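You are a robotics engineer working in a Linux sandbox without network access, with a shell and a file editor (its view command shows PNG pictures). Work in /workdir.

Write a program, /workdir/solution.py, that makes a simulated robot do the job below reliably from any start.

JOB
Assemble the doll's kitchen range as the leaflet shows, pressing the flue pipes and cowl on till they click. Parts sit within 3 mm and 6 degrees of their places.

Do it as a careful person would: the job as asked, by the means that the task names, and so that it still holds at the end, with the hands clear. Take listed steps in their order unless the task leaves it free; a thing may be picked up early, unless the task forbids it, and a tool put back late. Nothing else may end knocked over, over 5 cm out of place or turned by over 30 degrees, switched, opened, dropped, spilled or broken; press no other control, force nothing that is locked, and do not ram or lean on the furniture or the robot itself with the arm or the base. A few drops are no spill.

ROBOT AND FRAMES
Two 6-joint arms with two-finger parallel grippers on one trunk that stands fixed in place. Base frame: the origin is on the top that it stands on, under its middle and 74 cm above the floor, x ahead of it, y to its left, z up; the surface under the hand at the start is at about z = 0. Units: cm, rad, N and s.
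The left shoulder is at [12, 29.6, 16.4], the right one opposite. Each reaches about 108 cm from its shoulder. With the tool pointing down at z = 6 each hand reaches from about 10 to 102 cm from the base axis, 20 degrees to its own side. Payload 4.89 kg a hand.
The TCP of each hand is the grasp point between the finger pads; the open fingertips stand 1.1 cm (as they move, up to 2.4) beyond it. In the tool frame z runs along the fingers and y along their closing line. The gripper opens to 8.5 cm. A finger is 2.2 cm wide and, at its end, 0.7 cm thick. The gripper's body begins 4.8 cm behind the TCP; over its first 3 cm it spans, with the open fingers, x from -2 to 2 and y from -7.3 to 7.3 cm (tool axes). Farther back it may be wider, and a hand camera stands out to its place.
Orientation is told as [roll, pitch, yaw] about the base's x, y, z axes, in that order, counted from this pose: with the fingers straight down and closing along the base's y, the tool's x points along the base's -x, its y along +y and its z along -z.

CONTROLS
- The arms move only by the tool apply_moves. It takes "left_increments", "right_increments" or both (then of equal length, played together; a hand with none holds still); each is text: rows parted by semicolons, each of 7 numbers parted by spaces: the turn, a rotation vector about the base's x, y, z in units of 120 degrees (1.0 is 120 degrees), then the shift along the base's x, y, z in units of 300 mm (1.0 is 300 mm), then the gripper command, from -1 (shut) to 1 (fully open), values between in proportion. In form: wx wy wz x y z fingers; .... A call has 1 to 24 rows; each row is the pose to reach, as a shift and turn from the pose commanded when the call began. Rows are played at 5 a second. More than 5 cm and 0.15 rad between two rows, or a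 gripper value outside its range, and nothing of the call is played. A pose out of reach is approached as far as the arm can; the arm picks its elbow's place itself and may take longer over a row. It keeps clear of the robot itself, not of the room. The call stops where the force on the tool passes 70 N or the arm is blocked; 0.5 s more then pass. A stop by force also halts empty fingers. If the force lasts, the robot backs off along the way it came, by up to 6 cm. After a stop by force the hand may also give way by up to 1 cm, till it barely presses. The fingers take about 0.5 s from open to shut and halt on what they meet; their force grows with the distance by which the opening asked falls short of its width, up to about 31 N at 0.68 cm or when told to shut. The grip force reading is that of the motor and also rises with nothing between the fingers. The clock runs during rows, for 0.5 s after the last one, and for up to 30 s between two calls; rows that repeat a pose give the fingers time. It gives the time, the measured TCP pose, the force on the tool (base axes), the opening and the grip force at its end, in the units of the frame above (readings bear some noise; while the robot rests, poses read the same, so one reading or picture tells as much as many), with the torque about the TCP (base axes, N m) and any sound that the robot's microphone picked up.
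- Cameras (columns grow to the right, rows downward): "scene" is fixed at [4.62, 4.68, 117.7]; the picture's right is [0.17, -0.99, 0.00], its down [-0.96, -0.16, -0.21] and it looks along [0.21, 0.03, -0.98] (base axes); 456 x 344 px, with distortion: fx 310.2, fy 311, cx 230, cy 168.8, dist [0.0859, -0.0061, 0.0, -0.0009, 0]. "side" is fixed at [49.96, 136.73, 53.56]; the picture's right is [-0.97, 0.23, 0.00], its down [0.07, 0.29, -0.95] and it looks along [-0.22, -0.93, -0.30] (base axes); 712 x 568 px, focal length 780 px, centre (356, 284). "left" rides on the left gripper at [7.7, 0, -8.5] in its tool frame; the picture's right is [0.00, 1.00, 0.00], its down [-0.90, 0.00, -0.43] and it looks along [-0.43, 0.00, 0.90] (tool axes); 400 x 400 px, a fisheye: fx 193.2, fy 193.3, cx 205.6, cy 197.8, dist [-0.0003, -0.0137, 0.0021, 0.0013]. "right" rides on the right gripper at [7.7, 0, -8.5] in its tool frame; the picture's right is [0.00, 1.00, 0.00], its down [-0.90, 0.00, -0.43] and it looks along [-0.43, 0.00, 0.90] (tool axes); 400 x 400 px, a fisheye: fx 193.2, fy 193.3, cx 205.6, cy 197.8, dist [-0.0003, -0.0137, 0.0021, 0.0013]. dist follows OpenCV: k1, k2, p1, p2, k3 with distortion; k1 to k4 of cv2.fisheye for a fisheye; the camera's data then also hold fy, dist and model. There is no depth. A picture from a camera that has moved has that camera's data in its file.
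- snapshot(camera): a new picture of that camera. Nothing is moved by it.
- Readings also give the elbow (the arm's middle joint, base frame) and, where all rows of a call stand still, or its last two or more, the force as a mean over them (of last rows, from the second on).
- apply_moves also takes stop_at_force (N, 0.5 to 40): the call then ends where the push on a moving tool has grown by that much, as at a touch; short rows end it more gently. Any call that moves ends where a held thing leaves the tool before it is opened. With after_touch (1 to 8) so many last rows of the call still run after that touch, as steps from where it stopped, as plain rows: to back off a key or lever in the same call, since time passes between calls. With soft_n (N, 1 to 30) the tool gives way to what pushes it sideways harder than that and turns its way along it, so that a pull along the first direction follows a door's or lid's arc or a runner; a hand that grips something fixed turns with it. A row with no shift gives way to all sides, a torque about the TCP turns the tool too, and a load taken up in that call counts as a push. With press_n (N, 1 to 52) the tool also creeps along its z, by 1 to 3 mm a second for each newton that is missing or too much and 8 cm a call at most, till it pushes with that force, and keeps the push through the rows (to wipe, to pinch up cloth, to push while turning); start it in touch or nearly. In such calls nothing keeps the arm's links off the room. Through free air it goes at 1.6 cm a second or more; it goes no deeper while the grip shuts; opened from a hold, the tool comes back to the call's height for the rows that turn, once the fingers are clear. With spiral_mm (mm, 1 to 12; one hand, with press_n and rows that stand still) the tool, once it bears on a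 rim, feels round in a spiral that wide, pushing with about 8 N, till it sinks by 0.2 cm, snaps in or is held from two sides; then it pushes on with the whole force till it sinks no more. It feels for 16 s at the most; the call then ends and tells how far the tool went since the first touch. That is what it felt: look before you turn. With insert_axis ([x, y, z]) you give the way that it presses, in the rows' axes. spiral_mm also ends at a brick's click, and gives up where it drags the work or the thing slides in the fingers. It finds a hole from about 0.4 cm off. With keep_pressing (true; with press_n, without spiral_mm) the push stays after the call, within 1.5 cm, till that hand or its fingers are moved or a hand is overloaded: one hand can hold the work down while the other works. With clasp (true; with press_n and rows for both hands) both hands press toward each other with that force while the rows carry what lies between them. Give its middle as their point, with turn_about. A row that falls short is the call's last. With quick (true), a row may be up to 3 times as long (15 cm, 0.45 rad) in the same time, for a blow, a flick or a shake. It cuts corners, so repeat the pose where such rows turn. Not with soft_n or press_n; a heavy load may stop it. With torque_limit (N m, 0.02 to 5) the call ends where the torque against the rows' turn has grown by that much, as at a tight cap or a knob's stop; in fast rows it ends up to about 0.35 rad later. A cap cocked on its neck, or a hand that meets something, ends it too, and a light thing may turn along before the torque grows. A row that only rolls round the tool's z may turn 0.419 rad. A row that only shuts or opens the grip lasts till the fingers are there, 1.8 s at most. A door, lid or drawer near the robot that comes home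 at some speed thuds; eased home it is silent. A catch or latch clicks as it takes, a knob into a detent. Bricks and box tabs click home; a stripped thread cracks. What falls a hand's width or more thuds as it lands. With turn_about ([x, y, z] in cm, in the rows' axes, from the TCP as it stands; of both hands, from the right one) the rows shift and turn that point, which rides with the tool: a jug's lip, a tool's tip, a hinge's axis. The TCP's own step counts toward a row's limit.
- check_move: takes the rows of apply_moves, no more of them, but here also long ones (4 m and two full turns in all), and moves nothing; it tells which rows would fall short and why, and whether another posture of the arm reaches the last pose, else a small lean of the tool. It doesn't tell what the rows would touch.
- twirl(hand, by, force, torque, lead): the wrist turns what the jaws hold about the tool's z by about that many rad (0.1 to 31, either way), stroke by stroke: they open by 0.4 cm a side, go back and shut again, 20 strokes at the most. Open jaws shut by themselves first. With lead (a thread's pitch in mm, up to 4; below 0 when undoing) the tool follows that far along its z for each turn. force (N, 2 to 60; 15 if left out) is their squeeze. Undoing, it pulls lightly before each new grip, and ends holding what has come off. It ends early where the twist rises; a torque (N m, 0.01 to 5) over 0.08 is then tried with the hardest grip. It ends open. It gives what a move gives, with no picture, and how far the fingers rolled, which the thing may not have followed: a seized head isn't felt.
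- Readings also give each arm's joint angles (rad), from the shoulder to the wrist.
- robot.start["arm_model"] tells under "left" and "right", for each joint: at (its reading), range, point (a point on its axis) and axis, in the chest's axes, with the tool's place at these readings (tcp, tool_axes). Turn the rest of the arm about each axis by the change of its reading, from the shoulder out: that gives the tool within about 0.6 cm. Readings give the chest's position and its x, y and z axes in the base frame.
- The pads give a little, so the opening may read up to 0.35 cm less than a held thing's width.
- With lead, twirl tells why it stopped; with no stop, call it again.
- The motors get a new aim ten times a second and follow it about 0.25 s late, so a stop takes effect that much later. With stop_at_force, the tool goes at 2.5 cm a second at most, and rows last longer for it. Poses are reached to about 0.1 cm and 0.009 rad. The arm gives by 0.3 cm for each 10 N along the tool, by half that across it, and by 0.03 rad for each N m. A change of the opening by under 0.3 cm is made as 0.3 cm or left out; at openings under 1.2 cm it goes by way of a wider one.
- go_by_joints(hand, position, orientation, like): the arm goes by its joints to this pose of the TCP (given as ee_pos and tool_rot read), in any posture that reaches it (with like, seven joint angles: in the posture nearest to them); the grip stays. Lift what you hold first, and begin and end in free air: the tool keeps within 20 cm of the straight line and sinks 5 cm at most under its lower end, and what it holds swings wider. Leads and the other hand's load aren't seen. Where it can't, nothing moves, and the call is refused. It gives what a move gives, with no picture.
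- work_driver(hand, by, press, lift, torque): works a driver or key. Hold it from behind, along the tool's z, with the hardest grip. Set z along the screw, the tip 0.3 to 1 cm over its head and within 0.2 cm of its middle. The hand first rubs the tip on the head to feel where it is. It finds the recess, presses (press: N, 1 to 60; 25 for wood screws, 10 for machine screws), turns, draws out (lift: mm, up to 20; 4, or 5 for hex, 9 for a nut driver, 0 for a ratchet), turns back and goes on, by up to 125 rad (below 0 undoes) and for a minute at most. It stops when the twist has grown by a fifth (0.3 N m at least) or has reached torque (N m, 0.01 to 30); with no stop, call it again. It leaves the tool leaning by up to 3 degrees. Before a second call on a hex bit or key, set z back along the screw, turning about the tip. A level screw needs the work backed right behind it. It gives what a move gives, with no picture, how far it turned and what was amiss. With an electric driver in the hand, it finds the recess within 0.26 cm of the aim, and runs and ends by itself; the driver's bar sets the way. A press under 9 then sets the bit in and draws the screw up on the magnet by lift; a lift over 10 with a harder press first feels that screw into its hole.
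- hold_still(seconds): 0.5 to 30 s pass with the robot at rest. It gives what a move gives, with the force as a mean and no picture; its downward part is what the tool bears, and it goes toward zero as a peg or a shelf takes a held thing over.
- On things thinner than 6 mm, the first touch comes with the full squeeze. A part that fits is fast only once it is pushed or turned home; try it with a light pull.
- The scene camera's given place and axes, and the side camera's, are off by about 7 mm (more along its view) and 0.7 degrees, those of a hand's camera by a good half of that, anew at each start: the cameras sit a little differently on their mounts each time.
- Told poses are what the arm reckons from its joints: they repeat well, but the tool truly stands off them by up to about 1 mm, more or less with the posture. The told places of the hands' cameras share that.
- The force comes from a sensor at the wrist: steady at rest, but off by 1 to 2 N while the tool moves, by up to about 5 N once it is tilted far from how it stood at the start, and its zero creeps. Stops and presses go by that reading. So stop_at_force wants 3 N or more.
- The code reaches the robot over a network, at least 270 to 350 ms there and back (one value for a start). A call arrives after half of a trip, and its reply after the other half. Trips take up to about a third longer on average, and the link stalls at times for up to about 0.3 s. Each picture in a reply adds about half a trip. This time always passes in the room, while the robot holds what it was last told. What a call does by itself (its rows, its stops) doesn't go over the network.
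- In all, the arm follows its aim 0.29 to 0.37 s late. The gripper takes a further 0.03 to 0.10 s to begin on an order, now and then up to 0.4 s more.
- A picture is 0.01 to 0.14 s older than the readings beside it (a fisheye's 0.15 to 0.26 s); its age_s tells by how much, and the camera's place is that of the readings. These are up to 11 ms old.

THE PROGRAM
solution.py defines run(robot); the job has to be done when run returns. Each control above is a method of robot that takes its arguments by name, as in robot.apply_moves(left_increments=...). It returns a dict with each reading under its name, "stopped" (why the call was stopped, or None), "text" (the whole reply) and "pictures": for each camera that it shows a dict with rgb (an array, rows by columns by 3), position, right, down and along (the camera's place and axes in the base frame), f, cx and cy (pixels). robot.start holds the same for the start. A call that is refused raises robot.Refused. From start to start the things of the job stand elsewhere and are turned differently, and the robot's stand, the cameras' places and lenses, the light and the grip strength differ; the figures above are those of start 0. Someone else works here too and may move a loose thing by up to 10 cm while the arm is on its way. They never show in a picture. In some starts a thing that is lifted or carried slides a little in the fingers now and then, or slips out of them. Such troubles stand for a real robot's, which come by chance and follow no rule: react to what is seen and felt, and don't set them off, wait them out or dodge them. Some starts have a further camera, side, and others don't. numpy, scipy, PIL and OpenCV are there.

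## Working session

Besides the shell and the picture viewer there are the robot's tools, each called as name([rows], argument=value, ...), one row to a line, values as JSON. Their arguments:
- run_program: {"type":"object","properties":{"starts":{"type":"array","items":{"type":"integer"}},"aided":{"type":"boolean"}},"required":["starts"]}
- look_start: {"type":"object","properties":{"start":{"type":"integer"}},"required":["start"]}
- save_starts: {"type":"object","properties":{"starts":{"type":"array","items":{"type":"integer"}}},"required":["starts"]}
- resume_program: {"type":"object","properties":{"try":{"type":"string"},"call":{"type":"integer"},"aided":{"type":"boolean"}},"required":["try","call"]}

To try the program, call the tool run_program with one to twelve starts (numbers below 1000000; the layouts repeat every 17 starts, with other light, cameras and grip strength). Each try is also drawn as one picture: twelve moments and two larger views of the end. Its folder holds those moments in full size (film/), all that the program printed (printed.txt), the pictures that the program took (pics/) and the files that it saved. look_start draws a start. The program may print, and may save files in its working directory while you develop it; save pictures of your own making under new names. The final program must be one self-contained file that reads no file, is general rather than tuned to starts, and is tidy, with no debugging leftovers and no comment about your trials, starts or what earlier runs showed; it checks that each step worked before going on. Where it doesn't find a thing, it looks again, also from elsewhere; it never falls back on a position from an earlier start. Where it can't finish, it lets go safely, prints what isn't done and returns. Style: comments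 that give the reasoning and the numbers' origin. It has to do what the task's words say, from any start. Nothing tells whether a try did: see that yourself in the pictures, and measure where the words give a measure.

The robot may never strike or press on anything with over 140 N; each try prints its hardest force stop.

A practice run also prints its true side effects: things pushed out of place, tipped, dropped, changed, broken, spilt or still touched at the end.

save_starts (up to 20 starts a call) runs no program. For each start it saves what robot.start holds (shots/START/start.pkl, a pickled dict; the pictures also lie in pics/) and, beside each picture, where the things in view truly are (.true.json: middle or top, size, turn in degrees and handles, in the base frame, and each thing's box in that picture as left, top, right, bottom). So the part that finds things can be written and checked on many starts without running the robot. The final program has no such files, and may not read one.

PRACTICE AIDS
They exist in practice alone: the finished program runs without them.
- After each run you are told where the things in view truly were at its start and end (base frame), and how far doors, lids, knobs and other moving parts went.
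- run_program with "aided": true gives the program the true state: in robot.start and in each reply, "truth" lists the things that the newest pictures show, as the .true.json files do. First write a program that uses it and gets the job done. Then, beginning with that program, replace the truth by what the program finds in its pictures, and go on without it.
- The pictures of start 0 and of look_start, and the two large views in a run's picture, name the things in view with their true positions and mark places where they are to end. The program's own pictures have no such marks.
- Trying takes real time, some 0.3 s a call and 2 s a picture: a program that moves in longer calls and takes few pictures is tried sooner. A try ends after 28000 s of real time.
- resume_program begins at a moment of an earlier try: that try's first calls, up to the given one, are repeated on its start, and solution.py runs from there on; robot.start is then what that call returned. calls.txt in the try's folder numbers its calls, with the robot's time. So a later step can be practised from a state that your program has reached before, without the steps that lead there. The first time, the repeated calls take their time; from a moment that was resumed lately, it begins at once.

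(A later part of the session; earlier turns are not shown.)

```bash
cd /workdir; ls; wc -l src/*.py dev/*.py; cat dev/build.sh; cat dev/sub.py
```

```text
__pycache__
dev
pics
py
runs
shots
solution.py
src
start0
    92 src/10_maths.py
   172 src/20_shapes.py
   192 src/30_models.py
   253 src/40_robot.py
   191 src/50_space.py
   134 src/55_world.py
   164 src/60_sight.py
   270 src/65_find.py
   202 src/70_plan.py
   518 src/80_job.py
    38 dev/base0.py
    66 dev/dims.py
    36 dev/e4.py
    39 dev/e5.py
    59 dev/kin0.py
    26 dev/lay.py
    19 dev/loads.py
    65 dev/log.py
   133 dev/meas.py
    20 dev/mock.py
   136 dev/mv0.py
    36 dev/off.py
     1 dev/p0.py
    31 dev/p1.py
    27 dev/part.py
    28 dev/prb.py
    57 dev/prt.py
    16 dev/rng.py
    13 dev/show.py
     2 dev/sub.py
    31 dev/t_bias.py
    23 dev/t_close.py
    15 dev/t_detour.py
    37 dev/t_diag.py
    14 dev/t_find.py
    23 dev/t_plan.py
    25 dev/t_rests.py
    16 dev/t_slide.py
    18 dev/t_spin.py
    50 dev/t_ways.py
    26 dev/vw.py
  3314 total
#!/bin/sh
# usage: build.sh [extra files]: concatenates src/*.py (+ extras) into solution.py
cd /workdir; cat src/*.py "$@" > solution.py; python3 -m py_compile solution.py
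_A1=('grate','coal'); _A2=('loaf tin','ash pan','oven door','fire door'); _B1=('hob','long pipe','brass pipe','cowl'); _B2=('hob','pot','cover','kettle','lid')
SUBSETS={68:_A1,71:_A1,75:_A1, 70:_A2,73:_A2,80:_A2, 69:_B1,76:_B1,74:_B1, 72:_B2,78:_B2,77:_B2}
```

```bash
cd /workdir; cat src/80_job.py
```

```text
# --------------------------------------------------------------------------
# Getting about and looking.
# --------------------------------------------------------------------------

# Views from 25 cm show about 20 cm of the table clearly; these cover it between the arms' feet and the leaflet.
CELLS = {"left": ((42, 40), (42, 20), (26, 20), (26, 40), (16, 54), (6, 24), (10, 2)),
         "right": ((42, 0), (42, -20), (42, -40), (26, -40), (26, -20), (6, -22), (26, 0))}
# Until they are found, the range, the leaflet and a door in a holder may be anywhere in these.
UNKNOWN = [(Shape([Box((14, 42), (-60, 75), (0, 10), "paper"),
                   Box((0, 20), (-60, 75), (0, 34), "paper", pose([49, 0, 0], about(Y, 36)))], step=20), np.eye(4))]
STANDING_DOOR = Shape([Box((11.1, 13.5), (21, 29), (0, 5.8), "cream")], step=1)
LIKELY = 0.33  # the merit of a part that is seen from near by; other things stay under it


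def difference(part, a, b):
    """Distance and angle between two poses of a part, but for the turns that make no difference to it."""
    distance = np.linalg.norm(apply(a, part.shape.centre) - apply(b, part.shape.centre))
    if part.order == ROUND:
        return distance, angle(a[:3, 2], b[:3, 2])
    return distance, min(gap(a @ spin, b)[1] for spin in part.turns)


class Scout:
    def __init__(self, robot):
        self.world, self.parts = World(), kit()
        self.arms = [Arm(robot, "left"), Arm(robot, "right")]  # the one that is out comes first
        self.arms[0].other, self.arms[1].other = self.arms[::-1]

    def obstacles(self):
        if self.world.range is None:
            return self.world.things() + UNKNOWN
        return self.world.things() + [(STANDING_DOOR, self.world.range)] * ("oven door" not in self.world.met)

    def rise(self, arm):
        """Out into the open. Where no way seems free, a place is misjudged, and up is the safest."""
        for end in itertools.chain(exits(arm, arm.aim, self.obstacles()), [shifted(arm.aim, HOVER * Z)]):
            if end is arm.aim:
                return
            if arm.can_play([end]):
                arm.line(end, 0.8)
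                return
        raise Trouble(f"the {arm.name} arm can't get clear")

    def travel(self, arm, target):
        self.rise(arm)
        rows = next(filter(arm.can_play, ways_to(arm, target, self.obstacles())), None)
        if rows is None:
            raise Trouble(f"no free way was found for the {arm.name} arm")
        arm.play(rows)

    def park(self, arm):
        if gap(arm.aim, arm.parked)[0] > 1:
            self.travel(arm, arm.parked)

    def use(self, arm):
        """One arm works at a time, and the other waits out of its way."""
        self.park(arm.other)
        self.arms = [arm, arm.other]

    def spread_jaws(self, arm, opening):
        """Opens or shuts the empty jaws, higher up if they would meet something here."""
        if abs(opening - arm.opening) < 0.1:
            return
        self.rise(arm)
        for up in range(0, 9, 2):
            at = shifted(arm.aim, up * Z)
            if all(is_clear(self.obstacles(), hand_shape(round(w, 1)), at, 0.6) for w in np.linspace(arm.width, opening, 5)):
                break
        if up:
            arm.line(at)
        arm.set_jaws(opening)

    def look(self, arms, point, distance, toward=Z):
        """A picture of a point by the first arm that can take one, as a list."""
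        for arm in arms:
            for tool in itertools.islice(viewpoints(arm, np.array(point, float), distance, unit(toward), self.obstacles()), 3):
                self.use(arm)
                self.spread_jaws(arm, WIDE)  # so they hide the least
                self.rise(arm)
                rows = next(filter(arm.can_play, ways_to(arm, tool, self.obstacles())), None)
                if rows:
                    arm.play(rows)
                    return [Picture(arm)]
        return []

    def scan(self, arm):
        return [picture for x, y in CELLS[arm.name] for picture in self.look([arm], (x, y, 1), 25)]

    def calibrate(self, arm):
        """The cameras sit up to 1 cm off their told places. Five views of the range show by how much."""
        world = self.world
        pictures = [picture for toward in ((0, 0, 1), (-0.7, 0.2, 1), (0, 0.8, 1), (0.7, -0.2, 1), (0, -0.8, 1))
                    for picture in self.look([arm], apply(world.range, 7 * Z), 16, toward)]
        at, found = fit(RANGE, world.range, leeway((1, 1, 0.05), (0.1, 0.1, 2)), pictures, [], (12, 10, 8, 6, 5, 4, 3, 2, 2), arm)
        note("calibrated", arm.name, found, len(pictures), at[:3, 3])
        if found < 0.45:
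            raise Trouble("the range's edges were not made out")
        world.place_range(at)

    def get_bearings(self):
        left, right = sorted(self.arms, key=lambda arm: arm.name)
        pictures = self.scan(left)
        self.world.range = find_range(pictures, self.world)
        if self.world.range is None:
            pictures += self.scan(right)
            self.world.range = find_range(pictures, self.world)
        if self.world.range is None:
            raise Trouble("the range was not found")
        self.calibrate(left)
        self.calibrate(right)
        identify(self.parts, pictures + self.scan(right), self.world)

    def refit_range(self, pictures, load=()):
        """The range's pose in these pictures: the board can slide, and the arm's error changes with its posture."""
        world = self.world
        things = [(part.shape, world.range @ at) for part, at in world.fitted.items()] + list(load)
        at, found = fit(RANGE, world.range, leeway((0.12, 0.12, 0.05), (0.1, 0.1, 0.4)), pictures, things)
        if found < 0.55:
            wide = fit(RANGE, world.range, leeway((1, 1, 0.05), (0.1, 0.1, 3)), pictures, things, (14, 10, 8, 6, 4, 3, 2, 2))
            at, found = wide if wide[1] > found + 0.1 else (at, found)
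        note("range", found, twist(world.range, at, RANGE.centre))
        if found < 0.35:
            return world.range
        world.place_range(at)
        return at

    def make_out(self, part, pictures):
        """The merit and pose of a part, if it is about where it is thought to be."""
        world, guess = self.world, self.world.loose[part]
        if world.holder_of(part, guess):
            return in_holder(part, guess, pictures, world, -0.2)
        if world.is_propped(part, guess) or apply(guess, part.shape.skin)[:, 2].min() > 3:  # it is at or on the range
            at, found = fit(part.plain.shape, guess, leeway((0.2, 0.15, 0.04), (3, 1, 4)), pictures, world.things(part.shape), (5, 4, 3, 2, 2))
            if found > 0.48:
                return found, spun(part, at, pictures)
        score, at = recognise(part, apply(guess, part.shape.centre), pictures, world)
        if score < LIKELY and not is_clear([(RANGE, world.range)], part.shape, guess, 0.7):
            at, score = fit(part.plain.shape, guess, leeway(0.15, 3), pictures, world.things(part.shape))
            score -= 0.15  # edges alone agree more easily than edges and paints
        return (score, None) if at is None else (score, spun(part, at, pictures))

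    def inspect(self, part):
        """Looks at a part from near by until two results agree. Tells whether it is there."""
        world, pictures = self.world, []
        for bearing in (20, 140, 260, 80):
            before = world.loose[part]
            toward = about(Z, bearing) @ about(Y, 25) @ Z
            if world.is_propped(part, before):
                toward = world.way_out(part, before) + 0.6 * toward - 0.4 * Z
            pictures += self.look(self.arms, apply(before, part.shape.centre), 17, toward)
            score, at = self.make_out(part, pictures)
            note("inspect", part.name, score, at is not None and difference(part, at, before))
            if score < LIKELY:
                return False
            world.loose[part] = at
            distance, degrees = difference(part, at, before)
            if distance < 0.5 and degrees < (4 if part.wires else 10) and len(pictures) > 2 * bool(part.wires):
                break
        return True

    def find(self, part):
        """Makes sure where a part lies: where it was, else about there, else anywhere on the table."""
        world = self.world
        if part in world.loose:
            if self.inspect(part):
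                return
            point = apply(world.loose.pop(part), part.shape.centre)
            identify([part], self.look(self.arms, point, 24) + self.look(self.arms, point, 24, (0.5, 0.3, 1)), world)
            note("search near", part.name, part in world.loose)
            if part in world.loose and self.inspect(part):
                return
        world.loose.pop(part, None)
        pictures = [picture for arm in list(self.arms) for picture in self.scan(arm)]
        world.loose = {p: at for p, at in world.loose.items() if world.holder_of(p, at)}
        identify([p for p in self.parts if p not in world.fitted and p not in world.loose], pictures, world)
        note("search all", [p.name for p in self.parts if p not in world.fitted and p not in world.loose])
        if part not in world.loose or not self.inspect(part):
            raise Trouble(f"the {part.name} was not found")


# --------------------------------------------------------------------------
# The job.
# --------------------------------------------------------------------------

class Job(Scout):
    def __init__(self, robot):
        super().__init__(robot)
        self.short = set()  # the parts that were let go before they were home

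    # ---- Measuring what is held, and where it goes

    def host_of(self, part):
        return next((p for p in self.world.fitted if p.name == part.host), None)

    def seat_of(self, part):
        """A part's place in the range, centred on its host as that really sits."""
        host = self.host_of(part)
        return np.array(part.seat) if host is None else apply(self.world.fitted[host], np.subtract(part.seat, host.seat))

    def locate(self, host, picture, part):
        """The range's frame as the thing that takes a held part gives it: a fitted part or the
        range itself. Seen in one picture with the held part, the arm's own error drops out."""
        world, arm = self.world, picture.arm
        load = [(part.plain.shape, arm.tool @ arm.load[1])]
        frame = self.refit_range([picture], load)
        if host is None:
            return frame
        guess, shape = frame @ pose(world.fitted[host][:3, 3]), host.plain.shape
        if host.name == "hob":  # the others are round
            guess = frame @ world.fitted[host]
        at, found = fit(shape, guess, leeway((0.08, 0.08, 0.02), (0.1, 0.1, 0.4)), [picture], world.things(host.shape) + load)
        note("host", found, twist(guess, at, shape.centre))
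        return (at if found > 0.4 else guess) @ inverse(pose(host.seat))

    def measure_load(self, move):
        """The pads fix a part across their faces; along them it may have slid or swung. One picture
        hardly shows a shift along the view, so that is believed only where the part fits much better."""
        arm, part, pinch = move.arm, move.grasp.part, move.grasp.pinch
        if arm.width < max(0.12, pinch.width - 0.6):
            raise Trouble("the part has slipped out")
        picture, shape, guess, axes = Picture(arm), part.plain.shape, arm.tool @ move.held, arm.tool[:3, :3]
        pivot, down = apply(guess, pinch.point), -way_back(arm.tool)
        lever = pivot - apply(guess, shape.centre)
        at, found = fit(shape, guess, leeway((0.05, 0.02, 0.05), (0.3, 1.5, 0.3), axes, lever), [picture], [], (3, 2, 2))
        falling = leeway((0.06, 0.02, 0.4), (0.3, 6, 0.3), np.column_stack([cross(axes[:, 1], down), axes[:, 1], down]), lever)
        slides = [(0, 0), (0.35, 0)] + list(itertools.product((-0.3, 0.3, 0.7, 1.1), (-24, -12, 0, 12, 24)) if found < 0.55 else ())
        slid, better = max((fit(shape, shifted(turned(guess, about(axes[:, 1], degrees), pivot), drop * down), falling,
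                                [picture], [], (6, 4, 3, 2, 2)) for drop, degrees in slides), key=lambda result: result[1])
        note("load", found, twist(guess, at, shape.centre), better, twist(guess, slid, shape.centre), "SLID" * (better > max(found + 0.15, 0.45)))
        if better > max(found + 0.15, 0.45):
            at, move.held = slid, inverse(arm.tool) @ slid
        arm.load = part, inverse(arm.tool) @ at
        return picture

    # ---- Handling parts

    def take(self, move):
        arm, grasp, world = move.arm, move.grasp, self.world
        part, pinch, start = grasp.part, grasp.pinch, world.range @ move.start
        back = way_back(start @ grasp.tool, world.way_out(part, start))
        hover = shifted(start @ grasp.tool, HOVER * back)
        self.use(arm)
        self.spread_jaws(arm, WIDE if is_clear(self.obstacles(), hand_shape(8.5), hover, 1.0) else pinch.width + pinch.room)
        self.travel(arm, hover)
        picture, shape, things = Picture(arm), part.plain.shape, world.things(part.shape)
        at, found = fit(shape, start, leeway((0.15, 0.15, 0.04), (0.7, 0.7, 3)), [picture], things)
        score = merit(part, at, found, [picture], world)
        note("hover", found, score, twist(start, at, shape.centre))
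        if found < 0.3 or score < 0.2 and found < 0.5:
            if picture.shows(apply(start, shape.centre), things):
                raise Trouble(f"the {part.name} is no longer there")
            at = start
        world.loose[part], tool = at, at @ grasp.tool
        arm.opening = pinch.width + pinch.room
        arm.line(shifted(tool, 3.4 * back))
        arm.home_in(shifted(tool, 2.8 * back), -0.6 * back)
        touched = arm.feel(-back, 2.8, 5)
        note("down", touched, twist(tool, arm.tool, np.zeros(3)), arm.force)
        if (arm.tool[:3, 3] - tool[:3, 3]) @ back > 0.25:
            raise Trouble(f"the fingers met something on their way to the {part.name}")
        if touched:
            arm.line(shifted(arm.aim, 0.08 * back))
        arm.set_jaws(0)
        note("shut", arm.width, pinch.width, arm.force)
        if not -0.4 < arm.width - pinch.width < 0.35 or arm.width < 0.12:
            raise Trouble(f"the {part.name} was not gripped")
        # Shutting has centred the part and turned its faces to the pads.
        slip = twist(np.eye(4), inverse(arm.tool) @ tool, np.zeros(3)) * (1, 0, 1, 0, 1, 0)
        move.held = twisted(np.eye(4), slip, np.zeros(3)) @ inverse(grasp.tool)
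        move.start = inverse(world.range) @ world.loose.pop(part)
        arm.load = part, move.held
        if world.is_propped(part, at):
            arm.line(shifted(arm.aim, 1.2 * world.way_out(part, at)), 0.4)
        self.rise(arm)
        self.measure_load(move)

    def let_go(self, move, out=Z):
        arm = move.arm
        arm.set_jaws(move.grasp.opening)
        arm.load = None
        end = shifted(arm.aim, HOVER * way_back(arm.aim, out))
        if arm.can_play([end]):
            arm.play(straight(arm.aim, between(arm.aim, end, 0.4), 0.3) + straight(between(arm.aim, end, 0.4), end, 1.0) + [end])

    def set_down(self, move, place, blind=False):
        """Lowers the held part onto a pose in the range's frame, and leaves it there."""
        arm, part, world = move.arm, move.grasp.part, self.world
        frame, out = world.range, world.way_out(part, world.range @ place)
        self.travel(arm, shifted(frame @ place @ inverse(arm.load[1]), HOVER * out))
        if not blind:
            picture = self.measure_load(move)
            if out[2] < 1:  # a propped door is let go just short of the wall, and tips against it
                frame = shifted(self.locate(None, picture, part), 0.12 * np.sign(out[1]) * frame[:3, 1])
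        goal, lead = frame @ place @ inverse(arm.load[1]), HOVER - 0.6 if blind else 1.5
        arm.home_in(shifted(goal, lead * out), -0.6 * out)
        touched = arm.feel(-out, lead + 0.15, 3, (0, 1))
        note("set down", touched, twist(goal, arm.tool, np.zeros(3)), arm.force)
        world.loose[part] = world.range @ place
        self.let_go(move, out)

    def ease_in(self, move):
        """Brings the held part to its seat along a straight way. Where it meets a rim, it is
        drawn back and tried a little to the side. Tells how far it stays from the way's end."""
        arm, part, world = move.arm, move.grasp.part, self.world
        out, travel = world.range[:3, :3] @ part.out, part.travel - move.grasp.pinch.short
        if part.out[2]:
            offsets, beyond = probes(part.play * X, part.play * Y, 13 if part.is_door else 9), 0.25
        else:  # the pan is carried just above the floor, and has more play that way
            offsets, beyond = probes(0.13 * Z, 0.08 * Y, 9) + 0.08 * Z, 0
        self.travel(arm, shifted(world.range @ move.end @ inverse(arm.load[1]), (travel + part.lead) * out + 0.25 * Z))
        for offset in offsets:
            frame = self.locate(self.host_of(part), self.measure_load(move), part)
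            goal = frame @ shifted(move.end, offset) @ inverse(arm.load[1])

            def left():
                return (arm.tool[:3, 3] - goal[:3, 3]) @ out

            arm.home_in(shifted(goal, (travel + 0.25) * out), -0.35 * out)
            entry = twist(shifted(goal, (travel + 0.25) * out), arm.tool, np.zeros(3))
            touched = arm.feel(-out, travel + 0.25 + beyond, 3.5, (0.7, 0.75))
            note("probe", offset, touched, left(), entry, twist(goal, arm.tool, np.zeros(3)), arm.force, arm.width)
            if part.clicks and 0.55 < left() < PIN:  # on the pin's chamfer, which wants a firmer push
                before = left()
                arm.line(shifted(arm.aim, -0.25 * out), 0.1)
                if left() < before - 0.1:
                    touched = arm.feel(-out, 0.8, 3.5, (0.8, 0))
                note("leant", touched, left(), arm.force)
            # A pipe stops at its catch. A door or the pan is guided after 1.2 cm, and can be pushed from there.
            if touched and left() < 0.55 if part.clicks else left() < 0.22 or part.push and travel - left() > 1.2:
                return left()
            arm.line(shifted(arm.aim, (travel + part.lead - left()) * out), 0.6)
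        raise Trouble(f"the {part.name} did not go in")

    def insert(self, move):
        arm, part = move.arm, move.grasp.part
        clicks, left = arm.clicks, self.ease_in(move) + move.grasp.pinch.short
        if part.clicks and arm.clicks == clicks:
            self.press(arm, Z, 32)
        self.world.fitted[part] = pose(self.seat_of(part))
        # The coal falls the last of its way, and has more play than the task allows.
        if arm.clicks == clicks if part.clicks else part.push and left > 0.15 or part.name == "coal":
            self.short.add(part)
        self.let_go(move)

    def press(self, arm, out, force):
        """Pushes till it clicks or up to a force, by 6 N a step: the arm gives 0.3 cm for each 10 N."""
        start, rest, clicks = arm.tool, arm.force, arm.clicks
        for _ in range(8):
            arm.line(shifted(arm.aim, -0.2 * out), 0.1)
            gone = (start[:3, 3] - arm.tool[:3, 3]) @ out
            note("press", gone, arm.force - rest, arm.clicks - clicks, arm.width)
            if arm.clicks > clicks or (arm.force - rest) @ out > force or arm.load and gone > 0.6:
                break
        arm.line(arm.tool)

    def reach_with_tips(self, part, tips, lead, rolls):
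        """Brings the shut fingertips to a stretch before a point of the range. Gives the arm and its pose at the point."""
        world = self.world
        for arm, roll in itertools.product(self.arms, rolls):
            tool = world.range @ pose(tips + finger_tip(0) * Z, about(Z, roll) @ DOWN)
            start = shifted(tool, world.range[:3, :3] @ lead)
            if all(can_stand(arm, end, 0, self.obstacles()) for end in (tool, start)) and is_clear(self.obstacles(), hand_shape(0.0), start, 0.3):
                self.use(arm)
                self.spread_jaws(arm, 0)
                seated = world.fitted[part]
                world.fitted[part] = shifted(seated, lead - 0.5 * unit(lead))  # it may stand out as far as this
                try:
                    self.travel(arm, shifted(start, 0.2 * Z))
                finally:
                    world.fitted[part] = seated
                arm.home_in(start, -0.2 * Z)
                return arm, tool
        raise Trouble(f"the {part.name} can't be reached")

    def push_home(self, part):
        """Pushes a part the rest of its way with the shut fingertips. Tells whether it got there."""
        out, lead = self.world.range[:3, :3] @ part.out, 1.2 if part.clicks else part.travel - 0.6
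        rolls = (0, 180, 90, 270, 45, 135, 225, 315)[:8 if part.clicks else 2]
        arm, tool = self.reach_with_tips(part, self.seat_of(part) + part.push, lead * np.array(part.out), rolls)
        clicks, touched = arm.clicks, arm.feel(-out, lead + 0.4, 4, (0, 1.0))
        if touched and (part.clicks or (arm.tool[:3, 3] - tool[:3, 3]) @ out > 0.25):
            self.press(arm, out, 32 if part.clicks else 12)
        left = (arm.tool[:3, 3] - tool[:3, 3]) @ out
        note("push", touched, left, arm.force)
        arm.line(shifted(arm.aim, 1.0 * out))
        return arm.clicks > clicks or touched and abs(left) < 0.25

    def rub(self, part):
        """Moves a part round in its seat with the shut fingertips on its top, in a spiral that dies away.
        It drops off a rim that it stands on, and the sides that it meets leave it in their middle."""
        arm, tool = self.reach_with_tips(part, self.seat_of(part) + part.top * Z, 1.2 * Z, (90, 270) if part.seat[1] > 0 else (0, 180))
        if not arm.feel(-Z, 1.6, 3, (0, 1.6)):
            return False
        middle = shifted(tool, (arm.tool[2, 3] - tool[2, 3] - 0.13) * Z)  # the arm gives, and presses with 4 N
        widest = part.play + 0.3
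        radii = np.concatenate([np.linspace(0, widest, 4), np.linspace(widest, 0.12, 32), (0, 0)])
        arm.play([shifted(middle, radius * about(Z, 45 * i) @ X) for i, radius in enumerate(radii)])
        arm.line(shifted(arm.aim, 0.5 * Z), 0.25)
        touched = arm.feel(-Z, 1.0, 3, (1, 0))
        left = arm.tool[2, 3] - tool[2, 3]
        note("rub", touched, middle[2, 3] + 0.13 - tool[2, 3], left)
        arm.line(shifted(arm.aim, 1.0 * Z))
        return touched and abs(left) < 0.25

    def shove(self, part):
        """Pushes a part that can't be taken out of its corner, with the fingertips just above the ground."""
        world = self.world
        arm, tool, shift = next(shoves(part, world, self.arms), (None,) * 3)
        if arm is None:
            raise Trouble(f"the {part.name} can't be taken")
        self.use(arm)
        self.spread_jaws(arm, 0)
        self.travel(arm, shifted(tool, HOVER * Z))
        arm.line(shifted(tool, 1.2 * Z))
        if arm.feel(-Z, 1.6, 3, (0, 1.0)):
            arm.line(shifted(arm.aim, 0.12 * Z))
        begun = arm.tool[:3, 3]
        touched = arm.feel(unit(shift), np.linalg.norm(shift), 8, (0, 0))
        note("shove", part.name, begun[2] - tool[2, 3], touched, arm.tool[:3, 3] - begun, arm.force)
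        at = world.loose[part]
        world.loose[part] = world.laid(part.shape, at[:3, :3], apply(at, part.shape.centre) + arm.tool[:3, 3] - begun - 0.5 * unit(shift))
        arm.line(shifted(arm.aim, 1.0 * Z - 0.5 * unit(shift)), 0.5)

    # ---- Checking and mending

    def check(self, part):
        """Looks at a part that was let go in the range, and tells whether it sits in its place."""
        world, shape = self.world, part.plain.shape
        towards = ((-0.8, 0.4, 1), (-0.25, -0.4, 1), (-1, -0.2, 0.8), (0.3, 0.4, 1))[:4 if part.wires else 2]
        point = apply(world.range, np.add(part.seat, part.shape.centre))
        pictures = [p for toward in towards for p in self.look(self.arms, point, 15, world.range[:3, :3] @ toward)]
        frame = self.refit_range(pictures)
        seat, things = frame @ pose(self.seat_of(part)), world.things(part.shape)
        at, found = fit(shape, seat, leeway((0.12, 0.12, 0.04), (0.2, 0.2, 2)), pictures, things)
        free, better = max((fit(shape, shifted(seat, up * Z), leeway(0.3, 6), pictures, things, (6, 4, 3, 2, 2)) for up in (0, 0.35)),
                           key=lambda result: result[1])
        note("check", part.name, found, twist(seat, spun(part, at, pictures), shape.centre), better, twist(seat, free, shape.centre))
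        if max(found, better) < 0.42:
            return False
        at = spun(part, free if better > found + 0.1 else at, pictures)
        world.fitted[part] = inverse(frame) @ at
        # The task allows 3 mm and 6 degrees, and the pictures are good to 0.5 mm and 1.5 degrees.
        return np.all(np.less(difference(part, at, seat), (0.25, 4.5)))

    def settle_in(self, part):
        """Sees to it that a part that was let go in the range sits in its place. If it
        doesn't, and pushing or rubbing doesn't help, it counts as loose again."""
        remedy = self.push_home if part.push else self.rub if part.top else None
        if part not in self.short and (self.check(part) or part.clicks):
            return True
        for last in (False, True) if remedy else ():
            felt, seen = remedy(part), self.check(part)
            if felt and seen or last and (felt or seen and not part.clicks):
                self.short.discard(part)
                return True
        self.short.discard(part)
        self.world.loose[part] = self.world.range @ self.world.fitted.pop(part)
        return False

    def clear_hand(self, move):
        """After a step that went wrong: a part that is still held goes back to where it was."""
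        arm, world = self.arms[0], self.world
        if arm.load:
            part, at = arm.load[0], arm.tool @ arm.load[1]
            middle = apply(at, part.shape.centre)
            if arm.width > 0.12 and gap(at, world.range @ move.start)[0] > 0.5:
                self.set_down(move, move.start, blind=True)
            elif arm.width > 0.12:
                world.loose[part] = at
            elif np.linalg.norm((apply(inverse(world.range), middle) - part.seat - part.shape.centre)[:2]) < 0.7:
                world.fitted[part] = pose(self.seat_of(part))  # it may have dropped into its place
                self.short |= {part} if part.push or part.top else set()
            else:
                world.loose[part] = world.laid(part.shape, at[:3, :3], middle * (1, 1, 0) + 2 * Z)
            arm.load = None
        if arm.opening == 0 and arm.width > 0.12:
            arm.set_jaws(max(1.3, arm.width + GAPE))

    def fit_part(self, part):
        world, shunned, move, reason = self.world, [], None, f"the {part.name} did not stay in its place"
        for _ in range(12):
            try:
                self.clear_hand(move)
                if part in world.fitted and self.settle_in(part):
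                    return
                self.find(part)
                move = plan_move(part, world, self.arms, shunned)
                if move is None:
                    self.shove(part)
                    continue
                note("move", part.name, move.arm.name, move.final, move.grasp.pinch.point, move.grasp.cost,
                     angle((move.start @ move.grasp.tool)[:3, 2], -Z), angle((move.end @ move.grasp.tool)[:3, 2], -Z))
                shunned += [move.grasp, move.arm]
                self.take(move)
                if move.final:
                    self.insert(move)
                else:
                    self.set_down(move, move.end)
            except Trouble as trouble:
                reason = str(trouble)
                note("trouble", reason)
        self.clear_hand(move)
        raise Trouble(reason)


def probes(first, second, count):
    """Offsets to the side, the nearest first, so close that one of them finds an opening with these two plays."""
    grid = 1.3 * np.array(list(itertools.product(range(-3, 4), repeat=2))) @ (first, second)
    return grid[np.argsort(np.linalg.norm(grid * (1, 1.1, 1), axis=1), kind="stable")[:count]]


def run(robot):
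    job = Job(robot)
    job.get_bearings()
    for part in job.parts:
        job.fit_part(part)
    job.park(job.arms[0])
```

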